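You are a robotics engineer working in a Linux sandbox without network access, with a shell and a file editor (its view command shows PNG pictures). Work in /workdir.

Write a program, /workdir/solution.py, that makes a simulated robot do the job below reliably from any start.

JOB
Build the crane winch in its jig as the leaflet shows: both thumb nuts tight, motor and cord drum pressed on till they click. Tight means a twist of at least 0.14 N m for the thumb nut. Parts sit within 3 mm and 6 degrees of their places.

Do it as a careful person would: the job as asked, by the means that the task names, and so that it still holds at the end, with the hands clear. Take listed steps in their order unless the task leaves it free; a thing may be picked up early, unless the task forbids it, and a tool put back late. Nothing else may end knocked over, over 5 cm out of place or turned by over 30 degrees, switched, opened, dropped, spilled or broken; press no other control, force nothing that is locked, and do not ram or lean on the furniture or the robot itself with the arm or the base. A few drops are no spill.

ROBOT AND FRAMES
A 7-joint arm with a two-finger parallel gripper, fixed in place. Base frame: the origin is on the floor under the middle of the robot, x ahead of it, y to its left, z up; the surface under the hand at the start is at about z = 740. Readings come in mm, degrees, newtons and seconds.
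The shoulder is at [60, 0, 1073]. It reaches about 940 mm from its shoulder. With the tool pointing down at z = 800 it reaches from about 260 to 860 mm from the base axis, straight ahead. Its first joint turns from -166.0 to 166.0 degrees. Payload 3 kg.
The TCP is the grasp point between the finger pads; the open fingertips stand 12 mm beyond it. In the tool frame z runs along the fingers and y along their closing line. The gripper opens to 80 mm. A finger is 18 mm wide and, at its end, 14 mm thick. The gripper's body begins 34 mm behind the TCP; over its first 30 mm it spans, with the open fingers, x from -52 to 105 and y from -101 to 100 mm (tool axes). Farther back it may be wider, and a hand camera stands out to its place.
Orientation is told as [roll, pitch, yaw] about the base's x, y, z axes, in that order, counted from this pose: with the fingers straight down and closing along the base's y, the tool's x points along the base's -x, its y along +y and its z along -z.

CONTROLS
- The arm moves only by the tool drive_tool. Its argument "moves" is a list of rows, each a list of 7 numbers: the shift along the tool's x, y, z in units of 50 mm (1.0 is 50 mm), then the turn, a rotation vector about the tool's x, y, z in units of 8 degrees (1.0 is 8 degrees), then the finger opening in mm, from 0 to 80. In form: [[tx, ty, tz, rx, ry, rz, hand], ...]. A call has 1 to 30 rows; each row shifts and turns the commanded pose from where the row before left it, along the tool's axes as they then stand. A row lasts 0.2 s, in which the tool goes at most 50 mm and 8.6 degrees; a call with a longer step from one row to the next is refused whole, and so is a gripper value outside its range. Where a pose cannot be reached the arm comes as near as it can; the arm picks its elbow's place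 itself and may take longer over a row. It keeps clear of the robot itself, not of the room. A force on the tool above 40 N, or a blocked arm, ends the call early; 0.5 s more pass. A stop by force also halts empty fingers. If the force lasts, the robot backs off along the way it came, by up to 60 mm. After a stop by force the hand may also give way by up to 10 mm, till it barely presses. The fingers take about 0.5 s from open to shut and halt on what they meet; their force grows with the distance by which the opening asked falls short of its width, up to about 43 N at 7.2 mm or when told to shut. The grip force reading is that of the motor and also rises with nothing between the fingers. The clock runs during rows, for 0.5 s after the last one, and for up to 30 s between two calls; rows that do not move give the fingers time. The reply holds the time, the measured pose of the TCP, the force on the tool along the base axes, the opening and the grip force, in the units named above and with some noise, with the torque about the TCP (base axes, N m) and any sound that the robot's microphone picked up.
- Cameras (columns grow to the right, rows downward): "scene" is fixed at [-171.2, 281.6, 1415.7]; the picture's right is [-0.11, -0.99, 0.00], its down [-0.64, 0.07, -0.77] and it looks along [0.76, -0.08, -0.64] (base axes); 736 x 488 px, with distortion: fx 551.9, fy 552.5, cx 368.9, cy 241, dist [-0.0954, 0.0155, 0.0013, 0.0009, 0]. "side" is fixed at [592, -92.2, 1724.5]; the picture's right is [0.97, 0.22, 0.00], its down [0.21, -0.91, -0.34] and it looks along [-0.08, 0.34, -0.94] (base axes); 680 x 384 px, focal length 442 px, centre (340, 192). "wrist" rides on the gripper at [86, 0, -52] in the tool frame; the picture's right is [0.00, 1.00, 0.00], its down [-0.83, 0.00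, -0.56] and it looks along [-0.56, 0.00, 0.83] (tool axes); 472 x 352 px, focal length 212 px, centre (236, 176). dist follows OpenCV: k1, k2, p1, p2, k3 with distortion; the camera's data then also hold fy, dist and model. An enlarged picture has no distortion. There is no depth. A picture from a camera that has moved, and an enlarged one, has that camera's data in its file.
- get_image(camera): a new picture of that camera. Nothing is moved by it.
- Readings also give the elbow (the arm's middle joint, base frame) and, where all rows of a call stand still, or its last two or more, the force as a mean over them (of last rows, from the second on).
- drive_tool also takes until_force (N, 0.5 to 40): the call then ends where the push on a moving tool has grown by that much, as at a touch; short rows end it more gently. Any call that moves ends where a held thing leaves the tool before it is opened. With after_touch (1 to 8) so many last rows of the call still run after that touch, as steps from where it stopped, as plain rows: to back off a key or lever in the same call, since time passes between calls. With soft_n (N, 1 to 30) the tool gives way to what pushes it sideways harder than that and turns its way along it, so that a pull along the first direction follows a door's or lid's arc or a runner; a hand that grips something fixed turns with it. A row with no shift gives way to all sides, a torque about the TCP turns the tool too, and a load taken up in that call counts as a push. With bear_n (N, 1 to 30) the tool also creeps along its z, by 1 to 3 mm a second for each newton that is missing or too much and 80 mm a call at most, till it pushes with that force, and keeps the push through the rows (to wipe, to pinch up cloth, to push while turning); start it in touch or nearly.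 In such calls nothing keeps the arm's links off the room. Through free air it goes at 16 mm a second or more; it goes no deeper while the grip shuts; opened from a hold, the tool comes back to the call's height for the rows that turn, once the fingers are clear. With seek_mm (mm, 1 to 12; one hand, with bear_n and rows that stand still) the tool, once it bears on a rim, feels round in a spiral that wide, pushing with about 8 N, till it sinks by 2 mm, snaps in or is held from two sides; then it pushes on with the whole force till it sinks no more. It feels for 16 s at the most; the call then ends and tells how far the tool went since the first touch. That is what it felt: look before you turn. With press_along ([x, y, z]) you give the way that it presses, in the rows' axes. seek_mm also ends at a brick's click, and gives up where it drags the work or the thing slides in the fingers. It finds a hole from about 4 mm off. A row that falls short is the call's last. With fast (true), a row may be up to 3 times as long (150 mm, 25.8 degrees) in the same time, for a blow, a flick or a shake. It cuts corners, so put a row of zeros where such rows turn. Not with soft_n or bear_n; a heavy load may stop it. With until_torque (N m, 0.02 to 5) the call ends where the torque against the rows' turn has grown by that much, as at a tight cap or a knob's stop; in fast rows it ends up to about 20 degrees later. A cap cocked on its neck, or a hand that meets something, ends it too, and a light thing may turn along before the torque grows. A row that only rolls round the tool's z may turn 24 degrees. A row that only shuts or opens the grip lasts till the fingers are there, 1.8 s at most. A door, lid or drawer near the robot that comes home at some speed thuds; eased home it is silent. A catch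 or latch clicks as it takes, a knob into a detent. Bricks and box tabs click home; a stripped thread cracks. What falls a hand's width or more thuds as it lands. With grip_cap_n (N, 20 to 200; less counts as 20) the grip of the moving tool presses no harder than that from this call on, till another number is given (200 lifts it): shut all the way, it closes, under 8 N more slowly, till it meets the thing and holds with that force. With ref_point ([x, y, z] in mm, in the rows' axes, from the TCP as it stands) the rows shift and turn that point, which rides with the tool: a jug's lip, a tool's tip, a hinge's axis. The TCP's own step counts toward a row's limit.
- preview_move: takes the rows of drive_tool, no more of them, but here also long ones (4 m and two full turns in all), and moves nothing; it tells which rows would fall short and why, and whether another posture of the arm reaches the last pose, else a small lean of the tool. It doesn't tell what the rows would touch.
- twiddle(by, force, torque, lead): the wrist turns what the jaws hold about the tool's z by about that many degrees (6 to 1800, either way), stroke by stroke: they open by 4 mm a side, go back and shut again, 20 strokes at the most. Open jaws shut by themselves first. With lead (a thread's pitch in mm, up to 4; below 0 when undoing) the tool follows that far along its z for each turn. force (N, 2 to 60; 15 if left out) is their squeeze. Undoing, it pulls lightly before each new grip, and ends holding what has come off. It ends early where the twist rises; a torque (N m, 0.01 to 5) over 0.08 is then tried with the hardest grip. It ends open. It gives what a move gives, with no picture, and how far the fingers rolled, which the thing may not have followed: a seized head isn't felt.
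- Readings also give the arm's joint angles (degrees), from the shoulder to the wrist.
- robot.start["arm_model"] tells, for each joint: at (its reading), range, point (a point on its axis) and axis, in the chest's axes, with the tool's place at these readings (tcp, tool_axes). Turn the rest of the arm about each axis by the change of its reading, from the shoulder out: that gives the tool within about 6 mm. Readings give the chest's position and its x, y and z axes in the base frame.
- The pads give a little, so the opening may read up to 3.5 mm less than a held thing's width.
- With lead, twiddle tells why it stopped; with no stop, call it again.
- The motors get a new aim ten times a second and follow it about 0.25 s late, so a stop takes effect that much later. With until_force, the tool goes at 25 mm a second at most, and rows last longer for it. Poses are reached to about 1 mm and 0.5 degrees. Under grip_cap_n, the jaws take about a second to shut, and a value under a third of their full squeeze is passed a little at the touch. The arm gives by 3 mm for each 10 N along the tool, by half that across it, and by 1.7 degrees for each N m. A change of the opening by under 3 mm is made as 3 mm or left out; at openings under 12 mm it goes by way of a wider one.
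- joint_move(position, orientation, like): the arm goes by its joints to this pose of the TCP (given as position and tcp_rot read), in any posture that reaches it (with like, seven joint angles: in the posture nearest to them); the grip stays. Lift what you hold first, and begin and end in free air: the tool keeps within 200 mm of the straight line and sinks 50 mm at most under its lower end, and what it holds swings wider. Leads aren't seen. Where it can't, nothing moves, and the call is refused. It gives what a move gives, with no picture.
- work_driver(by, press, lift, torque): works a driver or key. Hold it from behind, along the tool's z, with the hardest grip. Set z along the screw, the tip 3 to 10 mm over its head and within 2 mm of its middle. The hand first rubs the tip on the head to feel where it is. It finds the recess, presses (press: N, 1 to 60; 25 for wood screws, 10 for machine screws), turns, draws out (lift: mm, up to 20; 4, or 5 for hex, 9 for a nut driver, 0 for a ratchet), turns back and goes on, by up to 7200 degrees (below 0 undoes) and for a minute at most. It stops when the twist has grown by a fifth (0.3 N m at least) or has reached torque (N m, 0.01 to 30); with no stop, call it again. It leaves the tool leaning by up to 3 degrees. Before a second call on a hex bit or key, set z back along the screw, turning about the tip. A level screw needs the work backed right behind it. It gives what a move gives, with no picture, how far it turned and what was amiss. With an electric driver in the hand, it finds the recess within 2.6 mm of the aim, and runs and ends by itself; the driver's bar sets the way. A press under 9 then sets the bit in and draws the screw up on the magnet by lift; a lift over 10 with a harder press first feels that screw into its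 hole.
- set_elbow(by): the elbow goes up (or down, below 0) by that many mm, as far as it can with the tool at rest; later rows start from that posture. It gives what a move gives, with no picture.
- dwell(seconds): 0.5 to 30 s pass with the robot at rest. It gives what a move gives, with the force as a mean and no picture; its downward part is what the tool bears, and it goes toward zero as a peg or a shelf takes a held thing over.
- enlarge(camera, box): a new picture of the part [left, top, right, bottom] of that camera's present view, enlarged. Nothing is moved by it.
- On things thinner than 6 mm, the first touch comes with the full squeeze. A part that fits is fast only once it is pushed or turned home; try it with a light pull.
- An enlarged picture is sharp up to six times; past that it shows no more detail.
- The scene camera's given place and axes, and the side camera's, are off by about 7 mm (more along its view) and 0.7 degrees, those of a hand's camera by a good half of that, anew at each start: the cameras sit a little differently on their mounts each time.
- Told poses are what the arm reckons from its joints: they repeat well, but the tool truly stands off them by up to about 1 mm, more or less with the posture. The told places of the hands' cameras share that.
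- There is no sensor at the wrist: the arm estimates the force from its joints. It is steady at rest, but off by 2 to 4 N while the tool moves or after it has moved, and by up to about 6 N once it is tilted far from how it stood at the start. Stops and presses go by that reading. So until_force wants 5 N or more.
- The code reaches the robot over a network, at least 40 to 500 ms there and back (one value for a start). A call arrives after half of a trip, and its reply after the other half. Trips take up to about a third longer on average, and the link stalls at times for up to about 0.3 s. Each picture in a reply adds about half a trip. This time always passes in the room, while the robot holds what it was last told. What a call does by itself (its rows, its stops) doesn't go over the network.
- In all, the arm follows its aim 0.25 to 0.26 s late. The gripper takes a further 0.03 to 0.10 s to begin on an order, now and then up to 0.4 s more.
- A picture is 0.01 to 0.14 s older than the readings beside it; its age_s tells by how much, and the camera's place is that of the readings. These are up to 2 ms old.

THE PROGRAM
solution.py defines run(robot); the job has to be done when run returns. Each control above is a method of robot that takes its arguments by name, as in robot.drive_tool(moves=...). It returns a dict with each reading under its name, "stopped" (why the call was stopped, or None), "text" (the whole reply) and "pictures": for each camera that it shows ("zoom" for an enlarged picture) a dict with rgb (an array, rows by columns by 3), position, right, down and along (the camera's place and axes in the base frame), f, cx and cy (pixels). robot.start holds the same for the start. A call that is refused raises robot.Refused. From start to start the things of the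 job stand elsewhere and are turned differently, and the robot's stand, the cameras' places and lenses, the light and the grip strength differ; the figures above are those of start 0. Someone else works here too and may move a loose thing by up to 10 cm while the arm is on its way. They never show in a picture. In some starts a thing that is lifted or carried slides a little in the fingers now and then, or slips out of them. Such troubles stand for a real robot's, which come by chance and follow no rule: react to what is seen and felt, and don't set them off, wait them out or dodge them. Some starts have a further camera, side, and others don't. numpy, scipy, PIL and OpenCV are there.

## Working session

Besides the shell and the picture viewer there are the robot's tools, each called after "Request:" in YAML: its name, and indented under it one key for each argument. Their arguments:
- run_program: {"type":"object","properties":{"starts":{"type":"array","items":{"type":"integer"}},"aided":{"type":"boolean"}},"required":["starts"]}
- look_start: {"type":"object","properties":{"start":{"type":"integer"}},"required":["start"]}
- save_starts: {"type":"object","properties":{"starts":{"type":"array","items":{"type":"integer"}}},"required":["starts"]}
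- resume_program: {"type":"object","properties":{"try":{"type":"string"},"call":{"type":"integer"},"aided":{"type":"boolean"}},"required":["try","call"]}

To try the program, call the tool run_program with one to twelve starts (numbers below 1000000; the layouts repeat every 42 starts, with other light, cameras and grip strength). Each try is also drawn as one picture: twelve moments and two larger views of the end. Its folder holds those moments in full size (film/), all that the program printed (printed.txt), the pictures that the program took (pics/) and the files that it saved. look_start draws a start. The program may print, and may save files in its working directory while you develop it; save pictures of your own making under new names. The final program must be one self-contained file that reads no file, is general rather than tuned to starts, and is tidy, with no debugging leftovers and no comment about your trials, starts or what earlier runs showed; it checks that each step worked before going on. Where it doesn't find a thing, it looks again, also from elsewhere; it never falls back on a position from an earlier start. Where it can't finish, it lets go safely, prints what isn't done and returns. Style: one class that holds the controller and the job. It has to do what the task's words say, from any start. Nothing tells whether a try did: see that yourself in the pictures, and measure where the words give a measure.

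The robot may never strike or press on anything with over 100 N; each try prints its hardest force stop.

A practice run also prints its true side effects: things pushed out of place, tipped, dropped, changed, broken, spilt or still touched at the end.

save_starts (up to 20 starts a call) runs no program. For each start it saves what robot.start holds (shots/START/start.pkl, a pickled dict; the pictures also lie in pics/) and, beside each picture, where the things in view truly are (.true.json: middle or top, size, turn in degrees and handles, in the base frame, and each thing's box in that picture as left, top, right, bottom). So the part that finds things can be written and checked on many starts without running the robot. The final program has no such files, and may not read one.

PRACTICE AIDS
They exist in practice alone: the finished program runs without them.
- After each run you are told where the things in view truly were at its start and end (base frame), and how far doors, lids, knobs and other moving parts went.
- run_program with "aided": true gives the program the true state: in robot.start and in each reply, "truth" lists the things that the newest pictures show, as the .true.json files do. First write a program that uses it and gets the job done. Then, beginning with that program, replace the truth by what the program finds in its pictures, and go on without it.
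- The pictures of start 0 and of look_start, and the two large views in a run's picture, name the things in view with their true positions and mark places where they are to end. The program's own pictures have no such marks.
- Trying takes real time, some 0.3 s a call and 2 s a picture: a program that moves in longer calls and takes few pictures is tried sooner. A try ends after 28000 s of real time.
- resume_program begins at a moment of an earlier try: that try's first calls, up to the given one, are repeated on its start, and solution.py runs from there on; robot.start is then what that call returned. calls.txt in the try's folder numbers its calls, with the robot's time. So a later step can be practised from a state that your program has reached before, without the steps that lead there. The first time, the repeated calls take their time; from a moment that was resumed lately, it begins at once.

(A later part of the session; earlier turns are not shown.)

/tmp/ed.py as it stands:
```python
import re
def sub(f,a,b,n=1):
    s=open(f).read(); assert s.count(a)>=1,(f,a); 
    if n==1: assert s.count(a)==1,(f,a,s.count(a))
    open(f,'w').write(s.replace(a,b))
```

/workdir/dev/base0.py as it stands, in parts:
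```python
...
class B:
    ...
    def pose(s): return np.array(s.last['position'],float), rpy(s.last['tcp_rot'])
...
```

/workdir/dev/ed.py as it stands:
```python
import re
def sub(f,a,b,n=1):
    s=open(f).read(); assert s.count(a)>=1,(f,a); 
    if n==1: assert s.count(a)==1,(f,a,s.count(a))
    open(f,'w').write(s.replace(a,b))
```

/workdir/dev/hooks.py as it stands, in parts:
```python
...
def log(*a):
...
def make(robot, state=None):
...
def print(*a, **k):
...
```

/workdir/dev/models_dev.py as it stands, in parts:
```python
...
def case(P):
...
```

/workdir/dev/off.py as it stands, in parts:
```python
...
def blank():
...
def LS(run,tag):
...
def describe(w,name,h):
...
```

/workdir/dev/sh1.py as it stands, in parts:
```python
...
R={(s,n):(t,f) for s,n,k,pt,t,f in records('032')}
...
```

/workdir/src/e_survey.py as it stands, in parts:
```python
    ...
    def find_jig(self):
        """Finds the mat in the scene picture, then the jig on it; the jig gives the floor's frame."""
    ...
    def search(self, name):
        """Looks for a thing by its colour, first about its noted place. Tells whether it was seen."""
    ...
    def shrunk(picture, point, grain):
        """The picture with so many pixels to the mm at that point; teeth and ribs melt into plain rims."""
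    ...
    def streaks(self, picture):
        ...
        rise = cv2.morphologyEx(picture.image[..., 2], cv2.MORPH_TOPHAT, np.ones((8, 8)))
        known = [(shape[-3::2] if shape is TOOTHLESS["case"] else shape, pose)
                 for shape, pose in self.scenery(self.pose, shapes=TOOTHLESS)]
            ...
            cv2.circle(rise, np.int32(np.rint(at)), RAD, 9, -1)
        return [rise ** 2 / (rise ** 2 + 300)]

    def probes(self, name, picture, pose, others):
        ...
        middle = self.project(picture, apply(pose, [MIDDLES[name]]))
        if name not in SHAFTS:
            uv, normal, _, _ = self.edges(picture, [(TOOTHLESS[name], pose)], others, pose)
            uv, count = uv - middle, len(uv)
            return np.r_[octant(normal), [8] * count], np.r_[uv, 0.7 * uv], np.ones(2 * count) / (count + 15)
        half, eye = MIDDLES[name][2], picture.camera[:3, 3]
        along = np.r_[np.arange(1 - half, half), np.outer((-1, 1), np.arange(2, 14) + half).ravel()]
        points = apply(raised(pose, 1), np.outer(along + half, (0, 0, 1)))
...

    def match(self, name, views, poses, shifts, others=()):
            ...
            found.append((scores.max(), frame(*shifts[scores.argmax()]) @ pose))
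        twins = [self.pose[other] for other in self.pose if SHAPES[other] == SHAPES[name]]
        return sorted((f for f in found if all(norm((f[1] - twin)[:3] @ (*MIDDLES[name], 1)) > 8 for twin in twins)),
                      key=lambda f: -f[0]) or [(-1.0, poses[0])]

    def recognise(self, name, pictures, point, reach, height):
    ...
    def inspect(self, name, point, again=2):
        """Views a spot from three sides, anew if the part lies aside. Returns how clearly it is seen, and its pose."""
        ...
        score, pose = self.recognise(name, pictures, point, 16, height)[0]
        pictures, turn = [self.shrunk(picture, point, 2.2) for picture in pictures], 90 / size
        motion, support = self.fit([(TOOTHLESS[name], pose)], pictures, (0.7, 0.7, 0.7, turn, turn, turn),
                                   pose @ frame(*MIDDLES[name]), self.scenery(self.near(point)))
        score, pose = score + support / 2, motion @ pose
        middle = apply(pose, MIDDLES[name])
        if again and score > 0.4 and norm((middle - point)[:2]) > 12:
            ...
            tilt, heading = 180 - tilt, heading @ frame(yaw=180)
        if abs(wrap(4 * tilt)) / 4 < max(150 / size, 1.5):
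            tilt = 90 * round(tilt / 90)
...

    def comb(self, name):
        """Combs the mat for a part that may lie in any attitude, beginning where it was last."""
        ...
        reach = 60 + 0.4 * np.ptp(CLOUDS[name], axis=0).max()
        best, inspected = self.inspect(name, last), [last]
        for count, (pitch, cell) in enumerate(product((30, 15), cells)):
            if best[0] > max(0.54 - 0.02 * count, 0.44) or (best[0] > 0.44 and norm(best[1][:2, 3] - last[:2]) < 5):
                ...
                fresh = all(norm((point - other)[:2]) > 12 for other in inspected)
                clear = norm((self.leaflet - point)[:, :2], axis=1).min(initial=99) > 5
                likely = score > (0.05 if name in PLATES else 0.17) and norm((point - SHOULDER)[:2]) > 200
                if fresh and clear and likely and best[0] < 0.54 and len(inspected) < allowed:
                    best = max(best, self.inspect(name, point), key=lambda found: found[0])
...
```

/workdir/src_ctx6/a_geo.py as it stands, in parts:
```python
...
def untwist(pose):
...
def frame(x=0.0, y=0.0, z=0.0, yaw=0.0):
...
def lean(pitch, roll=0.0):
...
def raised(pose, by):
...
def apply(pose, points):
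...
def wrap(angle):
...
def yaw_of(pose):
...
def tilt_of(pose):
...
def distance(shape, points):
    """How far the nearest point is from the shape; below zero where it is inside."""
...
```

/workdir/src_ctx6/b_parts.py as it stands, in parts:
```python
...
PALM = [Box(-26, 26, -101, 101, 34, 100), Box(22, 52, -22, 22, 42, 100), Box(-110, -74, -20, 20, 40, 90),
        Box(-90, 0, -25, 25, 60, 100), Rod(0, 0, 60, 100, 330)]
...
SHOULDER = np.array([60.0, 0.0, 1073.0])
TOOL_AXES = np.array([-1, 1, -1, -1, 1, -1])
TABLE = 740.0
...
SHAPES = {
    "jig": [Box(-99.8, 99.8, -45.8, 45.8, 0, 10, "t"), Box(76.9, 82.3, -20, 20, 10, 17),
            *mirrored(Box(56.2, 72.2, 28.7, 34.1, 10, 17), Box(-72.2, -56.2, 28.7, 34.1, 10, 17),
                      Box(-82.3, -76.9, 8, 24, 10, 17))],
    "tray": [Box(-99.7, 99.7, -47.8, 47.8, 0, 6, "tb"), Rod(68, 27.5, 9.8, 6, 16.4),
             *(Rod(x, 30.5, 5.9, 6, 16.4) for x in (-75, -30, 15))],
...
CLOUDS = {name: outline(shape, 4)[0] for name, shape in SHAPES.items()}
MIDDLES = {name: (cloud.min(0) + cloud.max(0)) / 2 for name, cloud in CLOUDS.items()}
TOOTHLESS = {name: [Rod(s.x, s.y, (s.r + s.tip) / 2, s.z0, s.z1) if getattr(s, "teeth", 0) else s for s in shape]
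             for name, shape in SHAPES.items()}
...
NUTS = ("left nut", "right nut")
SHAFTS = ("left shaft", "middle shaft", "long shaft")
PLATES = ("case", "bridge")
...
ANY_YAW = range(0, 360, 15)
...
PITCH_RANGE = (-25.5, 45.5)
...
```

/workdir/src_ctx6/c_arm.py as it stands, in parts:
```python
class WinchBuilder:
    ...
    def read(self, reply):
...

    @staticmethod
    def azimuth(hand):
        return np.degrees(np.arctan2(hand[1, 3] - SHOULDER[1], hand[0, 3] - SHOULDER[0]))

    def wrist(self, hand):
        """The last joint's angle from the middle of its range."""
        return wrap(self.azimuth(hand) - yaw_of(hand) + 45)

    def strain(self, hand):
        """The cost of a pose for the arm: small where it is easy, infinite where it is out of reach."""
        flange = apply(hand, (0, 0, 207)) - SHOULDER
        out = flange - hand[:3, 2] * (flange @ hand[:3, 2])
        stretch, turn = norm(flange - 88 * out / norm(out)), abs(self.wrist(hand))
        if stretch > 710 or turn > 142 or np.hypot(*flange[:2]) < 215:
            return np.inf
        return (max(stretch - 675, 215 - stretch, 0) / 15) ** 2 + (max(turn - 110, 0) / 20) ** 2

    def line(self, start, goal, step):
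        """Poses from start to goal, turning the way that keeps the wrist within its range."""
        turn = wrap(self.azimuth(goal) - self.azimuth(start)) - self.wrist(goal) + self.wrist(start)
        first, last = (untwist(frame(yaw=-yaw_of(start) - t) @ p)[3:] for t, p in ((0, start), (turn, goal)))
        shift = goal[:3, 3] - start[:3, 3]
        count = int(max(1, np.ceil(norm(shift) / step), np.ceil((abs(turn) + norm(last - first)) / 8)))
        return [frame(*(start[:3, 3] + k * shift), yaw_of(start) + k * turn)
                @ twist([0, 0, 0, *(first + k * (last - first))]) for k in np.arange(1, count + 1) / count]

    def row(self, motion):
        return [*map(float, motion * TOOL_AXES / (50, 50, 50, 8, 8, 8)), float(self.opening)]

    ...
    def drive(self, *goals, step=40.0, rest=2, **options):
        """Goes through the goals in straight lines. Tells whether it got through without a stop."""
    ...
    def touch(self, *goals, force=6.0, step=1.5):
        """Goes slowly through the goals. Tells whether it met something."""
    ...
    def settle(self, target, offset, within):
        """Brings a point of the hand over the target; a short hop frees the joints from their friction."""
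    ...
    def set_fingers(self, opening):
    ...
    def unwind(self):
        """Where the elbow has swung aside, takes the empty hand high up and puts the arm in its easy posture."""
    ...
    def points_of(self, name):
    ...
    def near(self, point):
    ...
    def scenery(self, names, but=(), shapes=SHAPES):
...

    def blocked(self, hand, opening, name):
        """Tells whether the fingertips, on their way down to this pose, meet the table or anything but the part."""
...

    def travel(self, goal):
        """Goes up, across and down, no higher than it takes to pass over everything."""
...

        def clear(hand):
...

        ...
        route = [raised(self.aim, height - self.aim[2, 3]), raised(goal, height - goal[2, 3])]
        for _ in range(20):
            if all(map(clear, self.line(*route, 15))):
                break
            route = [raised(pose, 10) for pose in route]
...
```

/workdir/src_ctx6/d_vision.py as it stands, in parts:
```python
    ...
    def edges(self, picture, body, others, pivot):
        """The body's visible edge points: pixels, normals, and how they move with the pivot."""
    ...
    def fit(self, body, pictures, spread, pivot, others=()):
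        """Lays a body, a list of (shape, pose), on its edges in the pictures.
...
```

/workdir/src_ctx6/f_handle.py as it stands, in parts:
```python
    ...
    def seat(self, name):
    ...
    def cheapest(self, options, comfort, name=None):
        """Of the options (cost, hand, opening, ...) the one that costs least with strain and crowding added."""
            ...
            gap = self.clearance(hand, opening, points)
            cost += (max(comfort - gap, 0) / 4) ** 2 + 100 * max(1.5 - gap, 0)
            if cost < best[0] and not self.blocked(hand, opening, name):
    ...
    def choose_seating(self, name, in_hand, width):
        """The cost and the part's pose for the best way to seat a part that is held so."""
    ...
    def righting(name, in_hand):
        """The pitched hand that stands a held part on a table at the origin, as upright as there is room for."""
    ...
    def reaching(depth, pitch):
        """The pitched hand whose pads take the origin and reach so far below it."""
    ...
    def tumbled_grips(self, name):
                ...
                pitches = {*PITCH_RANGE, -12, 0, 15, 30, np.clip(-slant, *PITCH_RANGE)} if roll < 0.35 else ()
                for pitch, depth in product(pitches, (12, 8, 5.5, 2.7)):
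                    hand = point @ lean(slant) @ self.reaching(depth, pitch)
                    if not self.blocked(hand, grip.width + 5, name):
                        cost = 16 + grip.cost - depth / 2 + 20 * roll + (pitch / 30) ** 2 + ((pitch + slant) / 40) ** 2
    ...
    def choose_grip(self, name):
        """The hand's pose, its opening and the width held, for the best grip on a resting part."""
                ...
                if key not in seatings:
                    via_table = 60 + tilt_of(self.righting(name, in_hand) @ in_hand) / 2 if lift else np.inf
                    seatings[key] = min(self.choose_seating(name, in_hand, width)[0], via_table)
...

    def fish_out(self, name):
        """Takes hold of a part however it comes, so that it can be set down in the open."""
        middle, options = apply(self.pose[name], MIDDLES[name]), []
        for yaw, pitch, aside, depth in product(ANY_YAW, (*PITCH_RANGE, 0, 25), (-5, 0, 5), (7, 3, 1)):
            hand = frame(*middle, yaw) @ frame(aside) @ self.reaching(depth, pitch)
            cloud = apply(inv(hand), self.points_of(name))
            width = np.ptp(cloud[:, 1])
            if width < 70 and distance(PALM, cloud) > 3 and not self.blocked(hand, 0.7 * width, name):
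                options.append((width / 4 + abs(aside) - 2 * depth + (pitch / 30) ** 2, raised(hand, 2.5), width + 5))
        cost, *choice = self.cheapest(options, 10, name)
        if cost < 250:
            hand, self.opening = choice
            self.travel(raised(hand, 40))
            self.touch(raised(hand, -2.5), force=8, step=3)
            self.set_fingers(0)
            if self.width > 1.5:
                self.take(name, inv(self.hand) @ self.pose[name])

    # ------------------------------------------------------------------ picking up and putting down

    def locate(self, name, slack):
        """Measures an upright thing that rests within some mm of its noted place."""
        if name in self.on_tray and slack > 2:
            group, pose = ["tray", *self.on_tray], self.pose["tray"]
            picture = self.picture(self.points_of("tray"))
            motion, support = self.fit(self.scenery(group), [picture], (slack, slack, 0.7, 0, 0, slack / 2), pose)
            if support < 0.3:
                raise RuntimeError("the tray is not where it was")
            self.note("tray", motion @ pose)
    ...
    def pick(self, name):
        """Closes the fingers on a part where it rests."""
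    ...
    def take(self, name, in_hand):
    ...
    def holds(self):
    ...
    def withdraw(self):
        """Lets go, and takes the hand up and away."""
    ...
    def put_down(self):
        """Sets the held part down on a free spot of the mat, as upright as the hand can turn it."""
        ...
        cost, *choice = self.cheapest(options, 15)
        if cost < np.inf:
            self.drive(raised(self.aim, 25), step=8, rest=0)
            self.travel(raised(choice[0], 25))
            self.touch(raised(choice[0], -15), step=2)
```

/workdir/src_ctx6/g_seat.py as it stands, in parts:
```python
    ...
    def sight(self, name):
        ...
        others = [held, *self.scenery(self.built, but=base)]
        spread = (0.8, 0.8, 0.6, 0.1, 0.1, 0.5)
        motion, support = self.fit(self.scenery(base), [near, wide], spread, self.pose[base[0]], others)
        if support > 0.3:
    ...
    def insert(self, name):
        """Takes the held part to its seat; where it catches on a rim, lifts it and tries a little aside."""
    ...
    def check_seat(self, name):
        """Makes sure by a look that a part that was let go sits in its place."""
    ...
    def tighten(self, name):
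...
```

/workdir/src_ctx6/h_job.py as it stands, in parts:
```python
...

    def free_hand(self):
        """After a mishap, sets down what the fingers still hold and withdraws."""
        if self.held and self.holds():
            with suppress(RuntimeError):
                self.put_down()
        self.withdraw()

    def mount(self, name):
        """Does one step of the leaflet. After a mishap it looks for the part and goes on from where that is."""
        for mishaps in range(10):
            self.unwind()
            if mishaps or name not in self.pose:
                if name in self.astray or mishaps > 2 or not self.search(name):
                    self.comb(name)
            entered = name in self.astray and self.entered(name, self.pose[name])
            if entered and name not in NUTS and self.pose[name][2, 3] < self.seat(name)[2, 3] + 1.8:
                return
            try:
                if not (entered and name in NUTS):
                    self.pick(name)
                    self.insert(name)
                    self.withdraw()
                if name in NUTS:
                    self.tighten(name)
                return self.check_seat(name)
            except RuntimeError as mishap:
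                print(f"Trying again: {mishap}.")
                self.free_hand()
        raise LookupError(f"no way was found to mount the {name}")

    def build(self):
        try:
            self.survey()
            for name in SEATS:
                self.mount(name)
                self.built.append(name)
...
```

```bash
cd /workdir && python - <<'E'
import sys; sys.path.insert(0,'dev')
from ed import sub
f='src/e_survey.py'
s=open(f).read()
a=s.index('        known = [(shape[-3'); b=s.index('        return [rise ** 2')
s=s[:a]+'''        known = self.scenery(self.pose, ["case"], TOOTHLESS)
        for at in self.edges(picture, known, self.scenery(["case"]), np.eye(4))[0]:
            cv2.circle(rise, np.int32(np.rint(at)), 3, 9, -1)
'''+s[b:]
open(f,'w').write(s)
sub(f,'''        twins = [self.pose[other] for other in self.pose if SHAPES[other] == SHAPES[name]]
        return sorted((f for f in found if all(norm((f[1] - twin)[:3] @ (*MIDDLES[name], 1)) > 8 for twin in twins)),
                      key=lambda f: -f[0]) or [(-1.0, poses[0])]
''','''        twins = [apply(self.pose[other], MIDDLES[name]) for other in self.pose if SHAPES[other] == SHAPES[name]]
        taken = np.vstack([self.leaflet, *twins])[:, :2]
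        free = [f for f in found if norm(taken - apply(f[1], MIDDLES[name])[:2], axis=1).min(initial=99) > 7]
        return sorted(free, key=lambda f: -f[0]) or [(-1.0, poses[0])]
''')
sub(f,'''                clear = norm((self.leaflet - point)[:, :2], axis=1).min(initial=99) > 5
''','')
sub(f,"if fresh and clear and likely","if fresh and likely")
E
python dev/sh1.py | cut -c1-46 | paste - - 
```

```text
T 10 65 0.67 err [-0.5  0.7  0.6] tilt 87 3.3s	T 10 73 0.67 err [-0.8  0.5  1.3] tilt 91 2.9s
T 10 105 0.76 err [-0.9 -0.4  1.3] tilt 83 3.3	T 10 379 0.75 err [ 0.2 -0.1  0.8] tilt 87 1.6
T 10 407 0.33 err 15 at [-21.   5.   6.] tilt 	T 12 93 0.60 err [ 1.1  0.5 -2.5] tilt 86 3.6s
T 12 101 0.66 err [ 1.4  0.1 -1.9] tilt 93 3.5	T 12 108 0.63 err [ 0.6 -0.2 -1.1] tilt 91 2.6
T 12 171 0.63 err [ 2.1  0.7 -2.4] tilt 83 2.8	T 13 84 0.73 err [-1.1  0.1  1.4] tilt 89 2.2s
T 13 101 0.77 err [-0.3 -1.2  0.5] tilt 90 1.7	T 13 121 0.30 err 14 at [-178.  -32.   30.] ti
T 13 377 0.30 err 18 at [-176.  -30.   34.] ti	T 13 434 0.29 err 14 at [-178.  -32.   30.] ti
T 2 107 0.79 err [-0.3 -0.9 -0.1] tilt 91 2.7s	T 5 308 0.75 err [ 0.7 -0.2  0.2] tilt 90 3.5s
T 5 327 0.75 err [1.2 0.2 0.2] tilt 90 3.5s	T 5 335 0.75 err [0.2 0.2 0.2] tilt 90 3.8s
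T 5 348 0.75 err [ 1.1 -0.3  0.2] tilt 88 3.6s	T 7 74 0.73 err [0.  0.3 0.4] tilt 89 3.6s
T 7 82 0.74 err [0.  0.3 0.4] tilt 88 3.7s	T 8 100 0.73 err [ 0.1 -0.  -0.1] tilt 90 2.7s
T 8 126 0.82 err [ 0.9 -0.   0.8] tilt 89 2.0s	T 8 198 0.77 err [ 0.5 -0.   0.1] tilt 93 4.2s
F 1 100 0.36 err 113 at [51.  1. 63.] tilt 49 	F 1 110 0.28 err 187 at [-40.  29.  27.] tilt 
F 1 125 0.33 err 221 at [-74.  42.   5.] tilt 	F 1 170 0.37 err 196 at [-45.  43.   7.] tilt 
F 1 299 0.40 err 114 at [70. 28. 51.] tilt 24 	F 10 79 0.43 err 77 at [-54.  43.   9.] tilt 7
F 10 130 0.38 err 63 at [-51.  30.  28.] tilt 	F 10 164 0.40 err 102 at [70.  1. 55.] tilt 27
F 10 231 0.51 err 125 at [69. 29. 59.] tilt 16	F 10 253 0.55 err 12 at [-47. -28.  25.] tilt 
F 12 79 0.45 err 62 at [ 9. -1. 64.] tilt 79 3	F 12 116 0.38 err 89 at [-49.  29.  27.] tilt 
F 12 151 0.37 err 113 at [-67.  -0.  48.] tilt	F 13 66 0.43 err 93 at [70.  1. 58.] tilt 34 3
F 13 72 0.39 err 108 at [88. 11. 87.] tilt 21 	F 13 149 0.37 err 139 at [-50.  28.  24.] tilt
F 13 184 0.24 err 198 at [-268. -203.   47.] t	F 13 260 0.41 err 209 at [-378.  -82.    3.] t
F 13 479 -1.00 err 212 at [-194.  180.    6.] 	F 5 341 0.40 err 16 at [-65.  23.  17.] tilt 6
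F 5 368 0.33 err 75 at [-95. -37.  13.] tilt 3	F 5 376 0.38 err 36 at [-65.   2.  41.] tilt 2
F 7 88 0.31 err 51 at [48. 12. 46.] tilt 47 4.	F 7 136 0.39 err 79 at [-52.  30.  26.] tilt 7
F 7 158 -1.00 err 183 at [ 25. 170.  42.] tilt	F 7 181 0.28 err 155 at [163.  31.  16.] tilt 
F 7 218 0.24 err 268 at [-185.  156.   80.] ti	F 7 224 -1.00 err 244 at [-155.  163.   42.] t
F 8 120 0.82 err [ 1.1 -0.1  0.8] tilt 89 2.2s	
```

```bash
cd /workdir
python - <<'E'
import sys; sys.path.insert(0,'dev')
from ed import sub
f='src/e_survey.py'
sub(f,"return [rise ** 2 / (rise ** 2 + 300)]","return [0.87 * rise ** 2 / (rise ** 2 + 300)]")
sub(f,'''        pictures, turn = [self.shrunk(picture, point, 2.2) for picture in pictures], 90 / size
        motion, support = self.fit([(TOOTHLESS[name], pose)], pictures, (0.7, 0.7, 0.7, turn, turn, turn),
                                   pose @ frame(*MIDDLES[name]), self.scenery(self.near(point)))
        score, pose = score + support / 2, motion @ pose
''','''        if name not in SHAFTS:
            pictures = [self.shrunk(picture, point, 2.2) for picture in pictures]
            motion, support = self.fit([(TOOTHLESS[name], pose)], pictures, np.repeat((0.7, 90 / size), 3),
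                                       pose @ frame(*MIDDLES[name]), self.scenery(self.near(point)))
            score, pose = score + support / 2, motion @ pose
''')
sub(f,"< max(150 / size, 1.5):","< max((280 if name in SHAFTS else 150) / size, 1.5):")
sub(f,'''                likely = score > (0.05 if name in PLATES else 0.17) and norm((point - SHOULDER)[:2]) > 200
''','''                likely = score > least and norm((point - SHOULDER)[:2]) > 200
''')
sub(f,'''        best, inspected = self.inspect(name, last), [last]
''','''        least = 0.05 if name in PLATES else 0.45 if name in SHAFTS else 0.17
        best, inspected = self.inspect(name, last), [last]
''')
f='src/c_arm.py'
s=open(f).read()
a=s.index('    def strain(self'); b=s.index('    def line(self')
s=s[:a]+'''    def strain(self, hand):
        """The cost of a pose for the arm with its elbow up: small where it is easy, infinite where out of reach."""
        flange = apply(hand, (0, 0, 207)) - SHOULDER
        out = flange - hand[:3, 2] * (flange @ hand[:3, 2])
        joint = flange - 88 * out / norm(out)
        stretch = norm(joint)
        if stretch > 710 or np.hypot(*flange[:2]) < 215:
            return np.inf
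        side = np.array([-joint[1], joint[0], 0]) / np.hypot(*joint[:2])
        bend = np.arccos((stretch ** 2 + FOREARM ** 2 - UPPER_ARM ** 2) / (2 * stretch * FOREARM)) + 0.21
        hinge = np.cross(hand[:3, 2], joint * np.cos(bend) + np.cross(side, joint) * np.sin(bend)) / stretch
        swivel = np.degrees(np.arctan2(norm(np.cross(hinge, side)), hinge @ side - 0.1))
        last = wrap(45 - np.degrees(np.arctan2(hinge @ hand[:3, 0], hinge @ hand[:3, 1])))
        self.dbg = stretch, swivel, np.degrees(np.arcsin(min(norm(hinge), 1))), last - 45
        turn = max(abs(self.wrist(hand)), abs(last), swivel)
        if turn > 142:
            return np.inf
        return (max(stretch - 675, 215 - stretch, 0) / 15) ** 2 + (max(turn - 110, 0) / 20) ** 2

'''+s[b:]
open(f,'w').write(s)
sub(f,'''        for _ in range(20):
            if all(map(clear, self.line(*route, 15))):
''','''        if max(map(tilt_of, route)) > 42 and abs(self.wrist(goal) - self.wrist(self.aim)) > 30:
            route[1:1] = [frame(*np.mean(route, axis=0)[:3, 3], yaw_of(pose)) for pose in route]
        for _ in range(20):
            if all(clear(hand) for a, b in zip(route, route[1:]) for hand in self.line(a, b, 15)):
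''')
sub('src/b_parts.py','''TOOL_AXES =''','''UPPER_ARM, FOREARM = 326.6, 392.8
TOOL_AXES =''')
E
cat > dev/x.py <<'E'
def run(robot):
    w = make(robot); w.find_jig(); w.leaflet = np.zeros((0, 3)); rng = np.random.default_rng(1); n = 0
    while n < 45:
        pitch = rng.choice([65, 65, 65, 45, -25, 40]); yaw = rng.uniform(0, 360)
        h = w.floor @ frame(rng.uniform(-150, 150), rng.uniform(-150, -30), 130, yaw) @ lean(pitch)
        c = w.strain(h); d = w.dbg
        if c == np.inf or apply(inv(w.floor) @ h, (0, 0, 330))[1] > 110: continue
        n += 1; w.unwind(); ok = w.travel(h)
        log('POSE', pitch, round(yaw), f'cost {c:.1f}', 'model', R(d, 0), 'wrist', round(w.wrist(h) - 45), 'joints', R(w.joints, 0), ok, R(norm(untwist(inv(h) @ w.hand)[3:])))
    w.drive(raised(w.aim, 60))
E
dev/mk.sh dev/x.py; python - <<'E'
exec(open('/workdir/dev/off.py').read())
w=blank(); print(w.strain(frame(440.1,96.6,1015.8)),w.dbg, w.wrist(frame(440.1,96.6,1015.8))-45)
E
```

```text
0.0 (np.float64(339.0684112752143), np.float64(2.3185077225993834e-15), np.float64(51.80450934162466), np.float64(14.259472648210476)) 14.259472648210476
```

Request:
run_program:
  starts: [7]
  aided: true

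```text
start 7: the program ran to its end; ended at 268 s after 67 calls; force stops 0; side effects: none; picture: runs/034_start7/film.png
truly, at the start (base frame, mm): winch case middle [85.0, 537.0, 763.0], turned -27.0 degrees; long shaft middle [493.0, 589.0, 775.0], turned -168.0 degrees; short shaft middle [537.0, 598.0, 763.0], turned -168.0 degrees; short shaft middle [581.0, 608.0, 763.0], turned -168.0 degrees; red gear middle [577.0, 556.0, 756.0], turned -168.0 degrees; green gear middle [641.0, 569.0, 756.0], turned -168.0 degrees; white gear middle [514.0, 542.0, 756.0], turned -168.0 degrees; bridge plate middle [91.0, 356.0, 746.0], turned 17.0 degrees; spacer middle [261.0, 286.0, 744.0], turned 25.0 degrees; thumb nut middle [397.0, 415.0, 747.0], turned -114.0 degrees; thumb nut middle [387.0, 294.0, 747.0], turned -129.0 degrees; winch motor middle [634.0, 616.0, 766.0], turned 12.0 degrees; cord drum middle [303.0, 378.0, 752.0], turned -99.0 degrees; centre column middle [-200.0, 517.0, 801.0], turned 0.0 degrees; top knob middle [-215.0, 362.0, 755.0], turned 0.0 degrees; collar middle [-205.0, 432.0, 744.0], turned 180.0 degrees
truly, at the end (base frame, mm): winch case middle [85.0, 537.0, 763.0], turned -27.0 degrees; long shaft middle [493.0, 589.0, 775.0], turned -168.0 degrees; short shaft middle [537.0, 598.0, 763.0], turned -168.0 degrees; short shaft middle [581.0, 608.0, 763.0], turned -168.0 degrees; red gear middle [577.0, 556.0, 756.0], turned -168.0 degrees; green gear middle [641.0, 569.0, 756.0], turned -168.0 degrees; white gear middle [514.0, 542.0, 756.0], turned -168.0 degrees; bridge plate middle [91.0, 356.0, 746.0], turned 17.0 degrees; spacer middle [261.0, 286.0, 744.0], turned 25.0 degrees; thumb nut middle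 [397.0, 415.0, 747.0], turned -114.0 degrees; thumb nut middle [387.0, 294.0, 747.0], turned -129.0 degrees; winch motor middle [634.0, 616.0, 766.0], turned 12.0 degrees; cord drum middle [303.0, 378.0, 752.0], turned -99.0 degrees; gear stand middle [573.0, 575.0, 749.0], turned 12.0 degrees; leaflet middle [219.0, 773.0, 873.0], turned -1.0 degrees
```

```bash
cd /workdir && grep "^POSE" runs/034_start7/log.txt | sed 's/\.0\b//g; s/, /,/g' | cut -c6-
```

```text
65 342 cost 1.5 model [473,65,76,23] wrist 90 joints [56,29,-4,120,62,79,30] True 0.2
65 198 cost 0 model [341,106,63,-9] wrist -123 joints [94,15,-3,143,-95,60,-24] True 0.2
65 194 cost 0.1 model [360,115,61,-10] wrist -129 joints [86,18,-8,139,-101,55,-25] True 0.1
65 163 cost 0 model [403,68,72,-17] wrist -94 joints [90,21,-1,134,-64,74,-26] True 0.1
65 175 cost 0 model [484,107,59,-25] wrist -125 joints [86,36,-29,115,-84,44,-37] True 0.2
40 22 cost 0 model [608,19,86,20] wrist 34 joints [58,40,-10,90,23,88,18] True 0.2
45 184 cost 0.2 model [356,120,38,-19] wrist -135 joints [77,15,-26,138,-96,27,-41] True 0.1
-25 230 cost 1.3 model [614,1,77,-178] wrist -176 joints [42,39,13,90,-6,77,-173] True 0.1
40 174 cost 0 model [426,96,35,-38] wrist -126 joints [88,25,-39,129,-63,22,-60] True 0.3
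65 212 cost 0.9 model [302,129,63,-3] wrist -138 joints [124,14,-36,149,-113,48,-16] True 0.3
40 88 cost 0 model [563,21,80,-21] wrist -40 joints [79,35,-27,104,-7,78,-32] True 0.2
40 23 cost 0 model [589,13,86,13] wrist 25 joints [66,40,-29,95,27,91,4] True 0.3
-25 135 cost 0 model [392,62,32,-126] wrist -70 joints [64,12,-2,138,50,33,-116] True 0.3
-25 143 cost 0 model [311,70,29,-135] wrist -69 joints [67,2,3,152,54,29,-121] True 0.4
65 152 cost 0 model [469,55,80,-21] wrist -80 joints [93,27,-3,122,-52,81,-28] True 0.5
65 196 cost 0 model [375,110,62,-12] wrist -125 joints [92,19,-8,137,-97,56,-26] True 0.4
45 176 cost 0 model [317,85,46,-21] wrist -111 joints [85,6,-9,149,-74,46,-36] True 0.4
65 182 cost 0.3 model [373,122,60,-10] wrist -133 joints [79,20,-19,136,-105,50,-24] True 0.3
40 189 cost 0 model [385,88,39,-33] wrist -118 joints [82,14,-5,136,-73,38,-48] True 0.3
-25 145 cost 0 model [418,53,36,-127] wrist -78 joints [46,15,16,134,38,34,-116] True 0.3
40 356 cost 0 model [548,30,74,28] wrist 55 joints [56,32,-17,105,36,79,25] True 0.5
65 360 cost 0 model [544,46,89,24] wrist 68 joints [56,36,-7,105,48,93,27] True 0.6
65 172 cost 0 model [355,78,68,-12] wrist -103 joints [95,16,-5,142,-72,69,-24] True 0.5
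65 202 cost 1.1 model [348,131,60,-7] wrist -139 joints [92,17,-19,141,-115,48,-21] True 0.5
45 104 cost 0 model [556,32,79,-26] wrist -55 joints [74,34,-18,105,-22,77,-35] True 0.1
45 347 cost 0.1 model [522,44,70,32] wrist 72 joints [59,29,-13,111,46,74,33] True 0.3
65 191 cost 1.2 model [310,132,63,-3] wrist -139 joints [85,13,-21,148,-116,50,-18] True 0.5
65 343 cost 1.2 model [439,61,76,19] wrist 87 joints [63,25,-15,126,62,83,24] True 0.4
65 17 cost 0 model [516,31,87,16] wrist 50 joints [65,32,-14,113,36,98,15] True 0.6
45 162 cost 0 model [510,77,48,-44] wrist -112 joints [85,34,-30,113,-49,38,-61] True 0.4
65 8 cost 0 model [497,40,88,18] wrist 62 joints [64,31,-13,116,43,94,20] True 0.6
40 34 cost 0 model [559,11,83,10] wrist 20 joints [67,33,-20,104,19,86,5] True 0.4
65 7 cost 0 model [475,40,86,17] wrist 63 joints [67,28,-16,121,45,93,18] True 0.4
65 167 cost 0 model [424,102,62,-18] wrist -120 joints [93,29,-35,128,-82,48,-32] True 0.1
65 8 cost 0 model [635,27,71,19] wrist 38 joints [46,50,-15,81,34,113,16] True 0.3
65 347 cost 0 model [579,44,86,26] wrist 64 joints [47,42,-16,96,50,101,25] True 0.2
65 151 cost 0 model [507,53,83,-23] wrist -77 joints [103,32,-13,114,-47,81,-32] True 0.4
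40 33 cost 0 model [597,12,87,13] wrist 22 joints [65,38,-17,94,20,89,8] True 0.5
65 12 cost 1 model [690,32,63,27] wrist 41 joints [47,63,-11,57,38,121,26] True 0.4
40 9 cost 0 model [494,37,66,29] wrist 66 joints [77,24,-14,118,40,70,30] True 0.3
65 341 cost 0.9 model [495,59,79,24] wrist 84 joints [59,32,-14,115,61,87,28] True 0.4
45 24 cost 0 model [483,25,76,18] wrist 44 joints [74,23,-17,121,29,80,16] True 0.4
65 201 cost 1.9 model [322,138,62,-4] wrist -143 joints [99,16,-30,145,-120,46,-16] True 0.5
40 20 cost 0 model [529,23,76,20] wrist 42 joints [70,28,-18,111,29,80,17] True 0.4
-25 234 cost 1.7 model [488,0,64,-181] wrist -181 joints [52,20,-0,122,-0,64,-181] True 0.2
```

```bash
cd /workdir && python - <<'E'
import sys; sys.path.insert(0,'dev')
from ed import sub
f='src/c_arm.py'
s=open(f).read()
a=s.index('    def strain(self'); b=s.index('    def line(self')
s=s[:a]+'''    @staticmethod
    def contortion(hand, joint):
        """How far the forearm and the hand must roll for a steep pose, with the wrist joint there and the elbow up."""
        stretch, side = norm(joint), np.array([-joint[1], joint[0], 0]) / norm(joint[:2])
        bend = np.arccos((stretch ** 2 + FOREARM ** 2 - UPPER_ARM ** 2) / (2 * stretch * FOREARM)) + np.radians(12)
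        hinge = np.cross(hand[:3, 2], joint * np.cos(bend) + np.cross(side, joint) * np.sin(bend)) / stretch
        forearm = np.degrees(np.arctan2(norm(np.cross(hinge, side)), hinge @ side - 0.1))
        return max(forearm, abs(wrap(45 - np.degrees(np.arctan2(*hinge @ hand[:3, :2])))))

    def strain(self, hand):
        """The cost of a pose for the arm: small where it is easy, infinite where it is out of reach."""
        flange = apply(hand, (0, 0, 207)) - SHOULDER
        out = flange - hand[:3, 2] * (flange @ hand[:3, 2])
        joint = flange - 88 * out / norm(out)
        stretch, turn = norm(joint), abs(self.wrist(hand))
        if stretch > 710 or norm(flange[:2]) < 215:
            return np.inf
        if tilt_of(hand) > 22:
            turn = max(turn, self.contortion(hand, joint))
        if turn > 142:
            return np.inf
        return (max(stretch - 675, 215 - stretch, 0) / 15) ** 2 + (max(turn - 110, 0) / 20) ** 2

'''+s[b:]
open(f,'w').write(s)
f='src/f_handle.py'
sub(f,"(12, 8, 5.5, 2.7)","(12, 8, 5.5, 3, 1.7)")
f='src/g_seat.py'
sub(f,'''        spread = (0.8, 0.8, 0.6, 0.1, 0.1, 0.5)
''','''        # The bridge in the hand hides nearly all of the case.
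        spread = np.array([0.8, 0.8, 0.6, 0.1, 0.1, 0.5]) / (3 if name == "bridge" else 1)
''')
E
cat > dev/sh3.py <<'E'
exec(open('/workdir/dev/off.py').read())
# feasibility of grips for lying shafts
run=sys.argv[1]; rng=np.random.default_rng(int(sys.argv[3]))
class Stop(Exception): pass
for k in range(int(sys.argv[2])):
    name=SHAFTS[k%3]
    w=LS(run,['case','left_shaft','middle_shaft'][k%3]); w.on_tray=[p for p in w.on_tray if p!=name]; w.astray.add(name)
    while True:
        if sys.argv[4]=='case':
            wall=rng.random()<.5
            p=w.pose['case']@(frame(rng.uniform(-55,55),23.2*rng.choice([-1,1]),5.2,0) if wall else frame(rng.uniform(-60,60),rng.uniform(-22,22),5.2,rng.uniform(0,360)))
        else: p=w.floor@frame(rng.uniform(-50,330),rng.uniform(-150,130),2,rng.uniform(0,360))
        p=p@lean(90)@frame(*-MIDDLES[name]); pts=apply(p,CLOUDS[name])
        if all(distance(s,apply(inv(q),pts))>-.1 for s,q in w.scenery(w.pose,[name])): break
    w.pose[name]=p; t=time.time()
    def travel(h): raise Stop(describe(w,name,h))
    w.travel=travel
    try:
        h,o,wd=w.choose_grip(name); c,sp=w.choose_seating(name,inv(h)@w.pose[name],4)
        r=describe(w,name,h)+f' seat cost {c:.0f}'
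    except Stop as e: r='FISH '+str(e)+f' open {w.opening:.0f}'
    except RuntimeError as e: r='NONE'
    P=inv(w.floor)@p
    print(name[:4],np.round(apply(P,MIDDLES[name])[:2]).astype(int),round(np.degrees(np.arctan2(P[1,2],P[0,2]))%180),'|',r[r.find(']')+1:] if 'FISH' not in r else 'FISH'+r[r.find(']')+1:],f'{time.time()-t:.1f}s')
E
python dev/sh3.py 033_start50 12 0 mat; python dev/sh3.py 033_start3 24 0 case
```

```text
left [192 -74] 15 |  yaw -165 pitch -26 roll 0 wrist -104 in-hand tilt 64 seat cost 427 1.0s
midd [-44  78] 149 |  yaw 149 pitch 30 roll -0 wrist -30 in-hand tilt 60 seat cost 3398 0.9s
long [ 276 -141] 83 |  yaw 83 pitch -26 roll 0 wrist -2 in-hand tilt 64 seat cost 0 0.6s
left [17 92] 15 |  yaw 15 pitch -12 roll 0 wrist 98 in-hand tilt 78 seat cost inf 0.9s
midd [184 -43] 179 |  yaw 179 pitch -25 roll 0 wrist -86 in-hand tilt 64 seat cost 892 0.8s
long [212 -41] 49 |  yaw 49 pitch -12 roll 0 wrist 43 in-hand tilt 78 seat cost inf 0.5s
left [224  -3] 112 |  yaw 112 pitch -25 roll 0 wrist -19 in-hand tilt 65 seat cost 427 0.8s
midd [176 -55] 141 |  yaw 141 pitch -26 roll 0 wrist -48 in-hand tilt 65 seat cost 892 0.8s
long [288 -86] 44 |  yaw -136 pitch -25 roll 0 wrist -139 in-hand tilt 65 seat cost 34 0.6s
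left [-18  83] 103 |  yaw 103 pitch -12 roll 0 wrist 11 in-hand tilt 78 seat cost inf 0.8s
midd [41 95] 21 |  yaw 21 pitch 30 roll 0 wrist 89 in-hand tilt 60 seat cost 3398 0.9s
long [  78 -108] 162 |  yaw 162 pitch -25 roll 0 wrist -66 in-hand tilt 65 seat cost 0 0.6s
left [-28 -20] 6 | FISH yaw 45 pitch 46 roll 0 wrist 69 in-hand tilt 57 open 29 2.3s
midd [49  5] 83 | NONE 1.8s
long [-42 -23] 0 | FISH yaw 15 pitch 25 roll 0 wrist 100 in-hand tilt 66 open 24 1.7s
left [22  7] 68 | FISH yaw 90 pitch 46 roll 0 wrist 21 in-hand tilt 131 open 21 2.2s
midd [-41  23] 0 | FISH yaw 135 pitch 46 roll 0 wrist -18 in-hand tilt 120 open 32 2.0s
long [10 23] 0 | FISH yaw 60 pitch 46 roll 0 wrist 52 in-hand tilt 69 open 57 2.2s
left [ 43 -23] 0 | FISH yaw 150 pitch 46 roll 0 wrist -43 in-hand tilt 128 open 25 2.0s
midd [ 13 -23] 0 | FISH yaw 120 pitch 25 roll 0 wrist -11 in-hand tilt 102 open 37 2.0s
long [-18 -23] 0 | FISH yaw 45 pitch 25 roll 0 wrist 68 in-hand tilt 73 open 48 1.9s
left [-6 24] 0 | FISH yaw 135 pitch 46 roll 0 wrist -21 in-hand tilt 121 open 32 1.8s
midd [-50  23] 0 | FISH yaw 60 pitch 46 roll 0 wrist 57 in-hand tilt 69 open 37 1.9s
long [-34  23] 0 | FISH yaw 165 pitch -0 roll 0 wrist -49 in-hand tilt 90 open 23 1.8s
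left [-7 21] 0 | FISH yaw 90 pitch 25 roll 0 wrist 23 in-hand tilt 90 open 40 2.5s
midd [ 13 -23] 0 | FISH yaw 120 pitch 25 roll 0 wrist -11 in-hand tilt 102 open 37 1.9s
long [  3 -23] 0 | FISH yaw 120 pitch -26 roll 0 wrist -10 in-hand tilt 77 open 56 2.2s
left [26 24] 0 | FISH yaw 60 pitch 46 roll 0 wrist 50 in-hand tilt 69 open 37 2.3s
midd [ 51 -17] 83 | FISH yaw -180 pitch -0 roll 0 wrist -73 in-hand tilt 90 open 40 2.4s
long [ 28 -23] 0 | FISH yaw 150 pitch 25 roll 0 wrist -42 in-hand tilt 111 open 37 2.7s
left [-17 -23] 0 | FISH yaw 45 pitch 25 roll 0 wrist 68 in-hand tilt 73 open 32 2.3s
midd [ 6 13] 22 | FISH yaw 90 pitch 46 roll 0 wrist 22 in-hand tilt 105 open 39 2.9s
long [-10 -23] 0 | FISH yaw 60 pitch 25 roll 0 wrist 52 in-hand tilt 78 open 57 1.9s
left [45 24] 0 | FISH yaw 120 pitch 46 roll 0 wrist -10 in-hand tilt 111 open 37 2.0s
midd [-11  14] 4 | FISH yaw 90 pitch -0 roll 0 wrist 23 in-hand tilt 90 open 40 2.5s
long [ 40 -23] 0 | FISH yaw 165 pitch 25 roll 0 wrist -58 in-hand tilt 114 open 23 2.1s
```

```bash
cd /workdir && python - <<'E'
import sys; sys.path.insert(0,'dev')
from ed import sub
f='src/c_arm.py'
s=open(f).read()
a=s.index('    def blocked(self'); b=s.index('    def travel(self')
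s=s[:a]+'''    def blocked(self, hand, opening, name, stroke=0):
        """Tells whether the fingertips, coming down and closing by the stroke, meet anything but the part."""
        across = opening / 2 + np.r_[np.arange(0, -stroke / 2 - 0.1, -2.4), 7, 14]
        tips = apply(hand, list(product((-9, 0, 9), np.r_[across, -across], [-12])))
        way = np.vstack([tips + (0, 0, height) for height in (1.2, 4, 7, 10, 15, 20, 30, 40)])
        return way[:, 2].min() < self.floor[2, 3] or any(
            distance(shape, apply(inv(pose), way)) < 0 for shape, pose in self.scenery(self.pose, [name])
            if norm(pose[:3, 3] - hand[:3, 3]) < 170)

'''+s[b:]
open(f,'w').write(s)
f='src/f_handle.py'
s=open(f).read()
a=s.index('    def fish_out(self'); b=s.index('    # ------------------------------------------------------------------ picking')
s=s[:a]+'''    def fish_out(self, name):
        """Takes hold of a part however it comes, so that it can be set down in the open."""
        middle, options = apply(self.pose[name], MIDDLES[name]), []
        for yaw, pitch, aside in product(ANY_YAW, (*PITCH_RANGE, 0, 25), range(-22, 23)):
            for depth in (7, 3, 1.7):
                hand = frame(*middle, yaw_of(self.floor) + yaw) @ frame(aside) @ self.reaching(depth, pitch)
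                cloud = apply(inv(hand), self.points_of(name))
                across = cloud[(np.abs(cloud[:, 0]) < 9) & (cloud[:, 2] > -12), 1]
                if len(across) < len(cloud) / 4 or np.ptp(across) > 70 or distance(PALM, cloud) < 3:
                    break
                hand, opening = hand @ frame(y=(across.min() + across.max()) / 2), np.ptp(across) + 5
                if not self.blocked(hand, opening, name, opening):
                    cost = opening / 8 + abs(aside) / 2 - 2 * depth + (pitch / 20) ** 2
                    options.append((cost, raised(hand, 2.5), opening))
                    break
        cost, *choice = self.cheapest(options, 10, name)
        if cost < 250:
            hand, self.opening = choice
            self.travel(raised(hand, 40))
            self.drive(raised(hand, 15), step=8)
            self.settle(hand[:3, 3], np.zeros(3), 0.4)
            self.touch(raised(self.aim, -17.5), force=8, step=3)
            if self.hand[2, 3] < hand[2, 3]:
                self.set_fingers(0)
            if 1.5 < self.width and self.opening == 0:
                self.take(name, inv(self.hand) @ self.pose[name])

'''+s[b:]
open(f,'w').write(s)
sub(f,"self.blocked(hand, grip.width + 5, name):","self.blocked(hand, grip.width + 5, name, 5):")
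sub(f,"via_table = 60 + tilt_of(self.righting(name, in_hand) @ in_hand) / 2 if lift else np.inf","""left = tilt_of(self.righting(name, in_hand) @ in_hand)
                    via_table = 60 + left / 2 + 20 * (left > 3 and name in SHAFTS) if lift else np.inf""")
E
python dev/sh3.py 033_start50 12 0 mat; python dev/sh3.py 033_start3 24 0 case
```

```text
left [192 -74] 15 |  yaw -165 pitch -26 roll 0 wrist -104 in-hand tilt 64 seat cost 427 1.0s
midd [-44  78] 149 |  yaw 149 pitch 30 roll -0 wrist -30 in-hand tilt 60 seat cost 3398 1.2s
long [ 276 -141] 83 |  yaw 83 pitch -26 roll 0 wrist -2 in-hand tilt 64 seat cost 0 0.6s
left [17 92] 15 |  yaw 15 pitch -12 roll 0 wrist 98 in-hand tilt 78 seat cost inf 1.0s
midd [184 -43] 179 |  yaw 179 pitch -25 roll 0 wrist -86 in-hand tilt 64 seat cost 892 0.9s
long [212 -41] 49 |  yaw 49 pitch -12 roll 0 wrist 43 in-hand tilt 78 seat cost inf 0.7s
left [224  -3] 112 |  yaw 112 pitch -25 roll 0 wrist -19 in-hand tilt 65 seat cost 427 1.0s
midd [176 -55] 141 |  yaw 141 pitch -26 roll 0 wrist -48 in-hand tilt 65 seat cost 892 1.0s
long [288 -86] 44 |  yaw -136 pitch -25 roll 0 wrist -139 in-hand tilt 65 seat cost 34 0.9s
left [-18  83] 103 |  yaw 103 pitch -12 roll 0 wrist 11 in-hand tilt 78 seat cost inf 0.9s
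midd [41 95] 21 |  yaw 21 pitch 30 roll 0 wrist 89 in-hand tilt 60 seat cost 3398 1.0s
long [  78 -108] 162 |  yaw 162 pitch -25 roll 0 wrist -66 in-hand tilt 65 seat cost 0 0.7s
left [-28 -20] 6 | FISH yaw 90 pitch 46 roll 0 wrist 23 in-hand tilt 86 open 21 6.9s
midd [49  5] 83 | FISH yaw 90 pitch -0 roll 0 wrist 17 in-hand tilt 90 open 9 6.8s
long [-42 -23] 0 | NONE 3.7s
left [22  7] 68 | FISH yaw 90 pitch -0 roll 0 wrist 21 in-hand tilt 90 open 14 6.5s
midd [-41  23] 0 | NONE 5.4s
long [10 23] 0 | FISH yaw 90 pitch 25 roll 0 wrist 22 in-hand tilt 90 open 63 5.1s
left [ 43 -23] 0 | FISH yaw -135 pitch -0 roll 0 wrist -116 in-hand tilt 90 open 14 6.8s
midd [ 13 -23] 0 | FISH yaw 90 pitch -0 roll 0 wrist 20 in-hand tilt 90 open 40 6.8s
long [-18 -23] 0 | FISH yaw 90 pitch -0 roll 0 wrist 23 in-hand tilt 90 open 63 4.4s
left [-6 24] 0 | FISH yaw 90 pitch -0 roll 0 wrist 23 in-hand tilt 90 open 40 6.0s
midd [-50  23] 0 | NONE 5.2s
long [-34  23] 0 | NONE 3.9s
left [-7 21] 0 | FISH yaw 90 pitch 25 roll 0 wrist 24 in-hand tilt 90 open 40 8.0s
midd [ 13 -23] 0 | FISH yaw 90 pitch -0 roll 0 wrist 20 in-hand tilt 90 open 40 6.8s
long [  3 -23] 0 | FISH yaw 90 pitch -0 roll 0 wrist 21 in-hand tilt 90 open 63 5.3s
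left [26 24] 0 | FISH yaw 90 pitch 25 roll 0 wrist 21 in-hand tilt 90 open 40 5.9s
midd [ 51 -17] 83 | FISH yaw 30 pitch 45 roll 0 wrist 77 in-hand tilt 116 open 14 6.6s
long [ 28 -23] 0 | NONE 5.7s
left [-17 -23] 0 | FISH yaw 90 pitch -0 roll 0 wrist 23 in-hand tilt 90 open 40 6.9s
midd [ 6 13] 22 | FISH yaw 90 pitch 46 roll 0 wrist 22 in-hand tilt 105 open 29 6.7s
long [-10 -23] 0 | FISH yaw 90 pitch -0 roll 0 wrist 23 in-hand tilt 90 open 63 5.1s
left [45 24] 0 | NONE 5.9s
midd [-11  14] 4 | FISH yaw 90 pitch 25 roll 0 wrist 24 in-hand tilt 89 open 40 6.6s
long [ 40 -23] 0 | NONE 5.0s
```

```bash
cd /workdir && python - <<'E'
import sys; sys.path.insert(0,'dev')
from ed import sub
f='src/f_handle.py'
sub(f,"100 * max(1.5 - gap, 0)","100 * max(min(comfort / 3, 1.5) - gap, 0)")
sub(f,'''                across = cloud[(np.abs(cloud[:, 0]) < 9) & (cloud[:, 2] > -12), 1]
                if len(across) < len(cloud) / 4 or np.ptp(across) > 70 or distance(PALM, cloud) < 3:
''','''                across = cloud[(np.abs(cloud[:, 0]) < 9) & (cloud[:, 2] > -12), 1]
                share = len(across) / len(cloud)
                if share < 0.25 or np.ptp(across) > 70 or distance(PALM, cloud) < 3:
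''')
sub(f,"cost = opening / 8 + abs(aside) / 2 - 2 * depth + (pitch / 20) ** 2","cost = opening / 4 + abs(aside) / 2 - 2 * depth - 30 * share + (pitch / 20) ** 2")
sub(f,'''        cost, *choice = self.cheapest(options, 10, name)
        if cost < 250:
            hand, self.opening''','''        cost, *choice = self.cheapest(options, 2, name)
        if cost < 200:
            hand, self.opening''')
f='src/h_job.py'
s=open(f).read()
a=s.index('    def free_hand'); b=s.index('    def build(')
s=s[:a]+'''    def free_hand(self):
        """Sets down what the fingers still hold and withdraws. Tells whether that left a shaft standing."""
        name, standing = self.held, False
        if name and self.holds():
            with suppress(RuntimeError):
                standing = self.put_down() and name in SHAFTS and tilt_of(self.hand @ self.in_hand) < 4
        self.withdraw()
        if standing:
            self.pose[name] = frame(*self.pose[name][:2, 3], self.floor[2, 3])
        return standing

    def mount(self, name):
        """Does one step of the leaflet. After a mishap it looks for the part and goes on from where that is."""
        placed = name in self.pose
        for mishaps in range(10):
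            self.unwind()
            if not placed and (name in self.astray or mishaps > 2 or not self.search(name)):
                self.comb(name)
            entered = name in self.astray and self.entered(name, self.pose[name])
            if entered and name not in NUTS and self.pose[name][2, 3] < self.seat(name)[2, 3] + 1.8:
                return
            try:
                if not (entered and name in NUTS):
                    self.pick(name)
                    self.insert(name)
                    self.withdraw()
                if name in NUTS:
                    self.tighten(name)
                return self.check_seat(name)
            except RuntimeError as mishap:
                print(f"Trying again: {mishap}.")
                placed = self.free_hand()
        raise LookupError(f"no way was found to mount the {name}")

'''+s[b:]
open(f,'w').write(s)
f='src/f_handle.py'
sub(f,'''        if cost < np.inf:
            self.drive(raised(self.aim, 25), step=8, rest=0)
            self.travel(raised(choice[0], 25))
            self.touch(raised(choice[0], -15), step=2)
''','''        if cost == np.inf:
            return False
        self.drive(raised(self.aim, 25), step=8, rest=0)
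        return self.travel(raised(choice[0], 25)) and self.touch(raised(choice[0], -15), step=2)
''')
E
python dev/sh3.py 033_start3 12 0 case
```

```text
left [-28 -20] 6 | FISH yaw 90 pitch 46 roll 0 wrist 23 in-hand tilt 86 open 21 6.8s
midd [49  5] 83 | FISH yaw 90 pitch -0 roll 0 wrist 17 in-hand tilt 90 open 9 7.1s
long [-42 -23] 0 | NONE 5.6s
left [22  7] 68 | FISH yaw 90 pitch -0 roll 0 wrist 21 in-hand tilt 90 open 14 7.4s
midd [-41  23] 0 | NONE 5.8s
long [10 23] 0 | FISH yaw 90 pitch 25 roll 0 wrist 22 in-hand tilt 90 open 63 4.7s
left [ 43 -23] 0 | FISH yaw -135 pitch -0 roll 0 wrist -116 in-hand tilt 90 open 14 5.5s
midd [ 13 -23] 0 | FISH yaw 90 pitch -0 roll 0 wrist 20 in-hand tilt 90 open 40 6.2s
long [-18 -23] 0 | FISH yaw 90 pitch -0 roll 0 wrist 23 in-hand tilt 90 open 63 4.4s
left [-6 24] 0 | FISH yaw 90 pitch -0 roll 0 wrist 23 in-hand tilt 90 open 40 5.7s
midd [-50  23] 0 | NONE 5.0s
long [-34  23] 0 | NONE 3.9s
```

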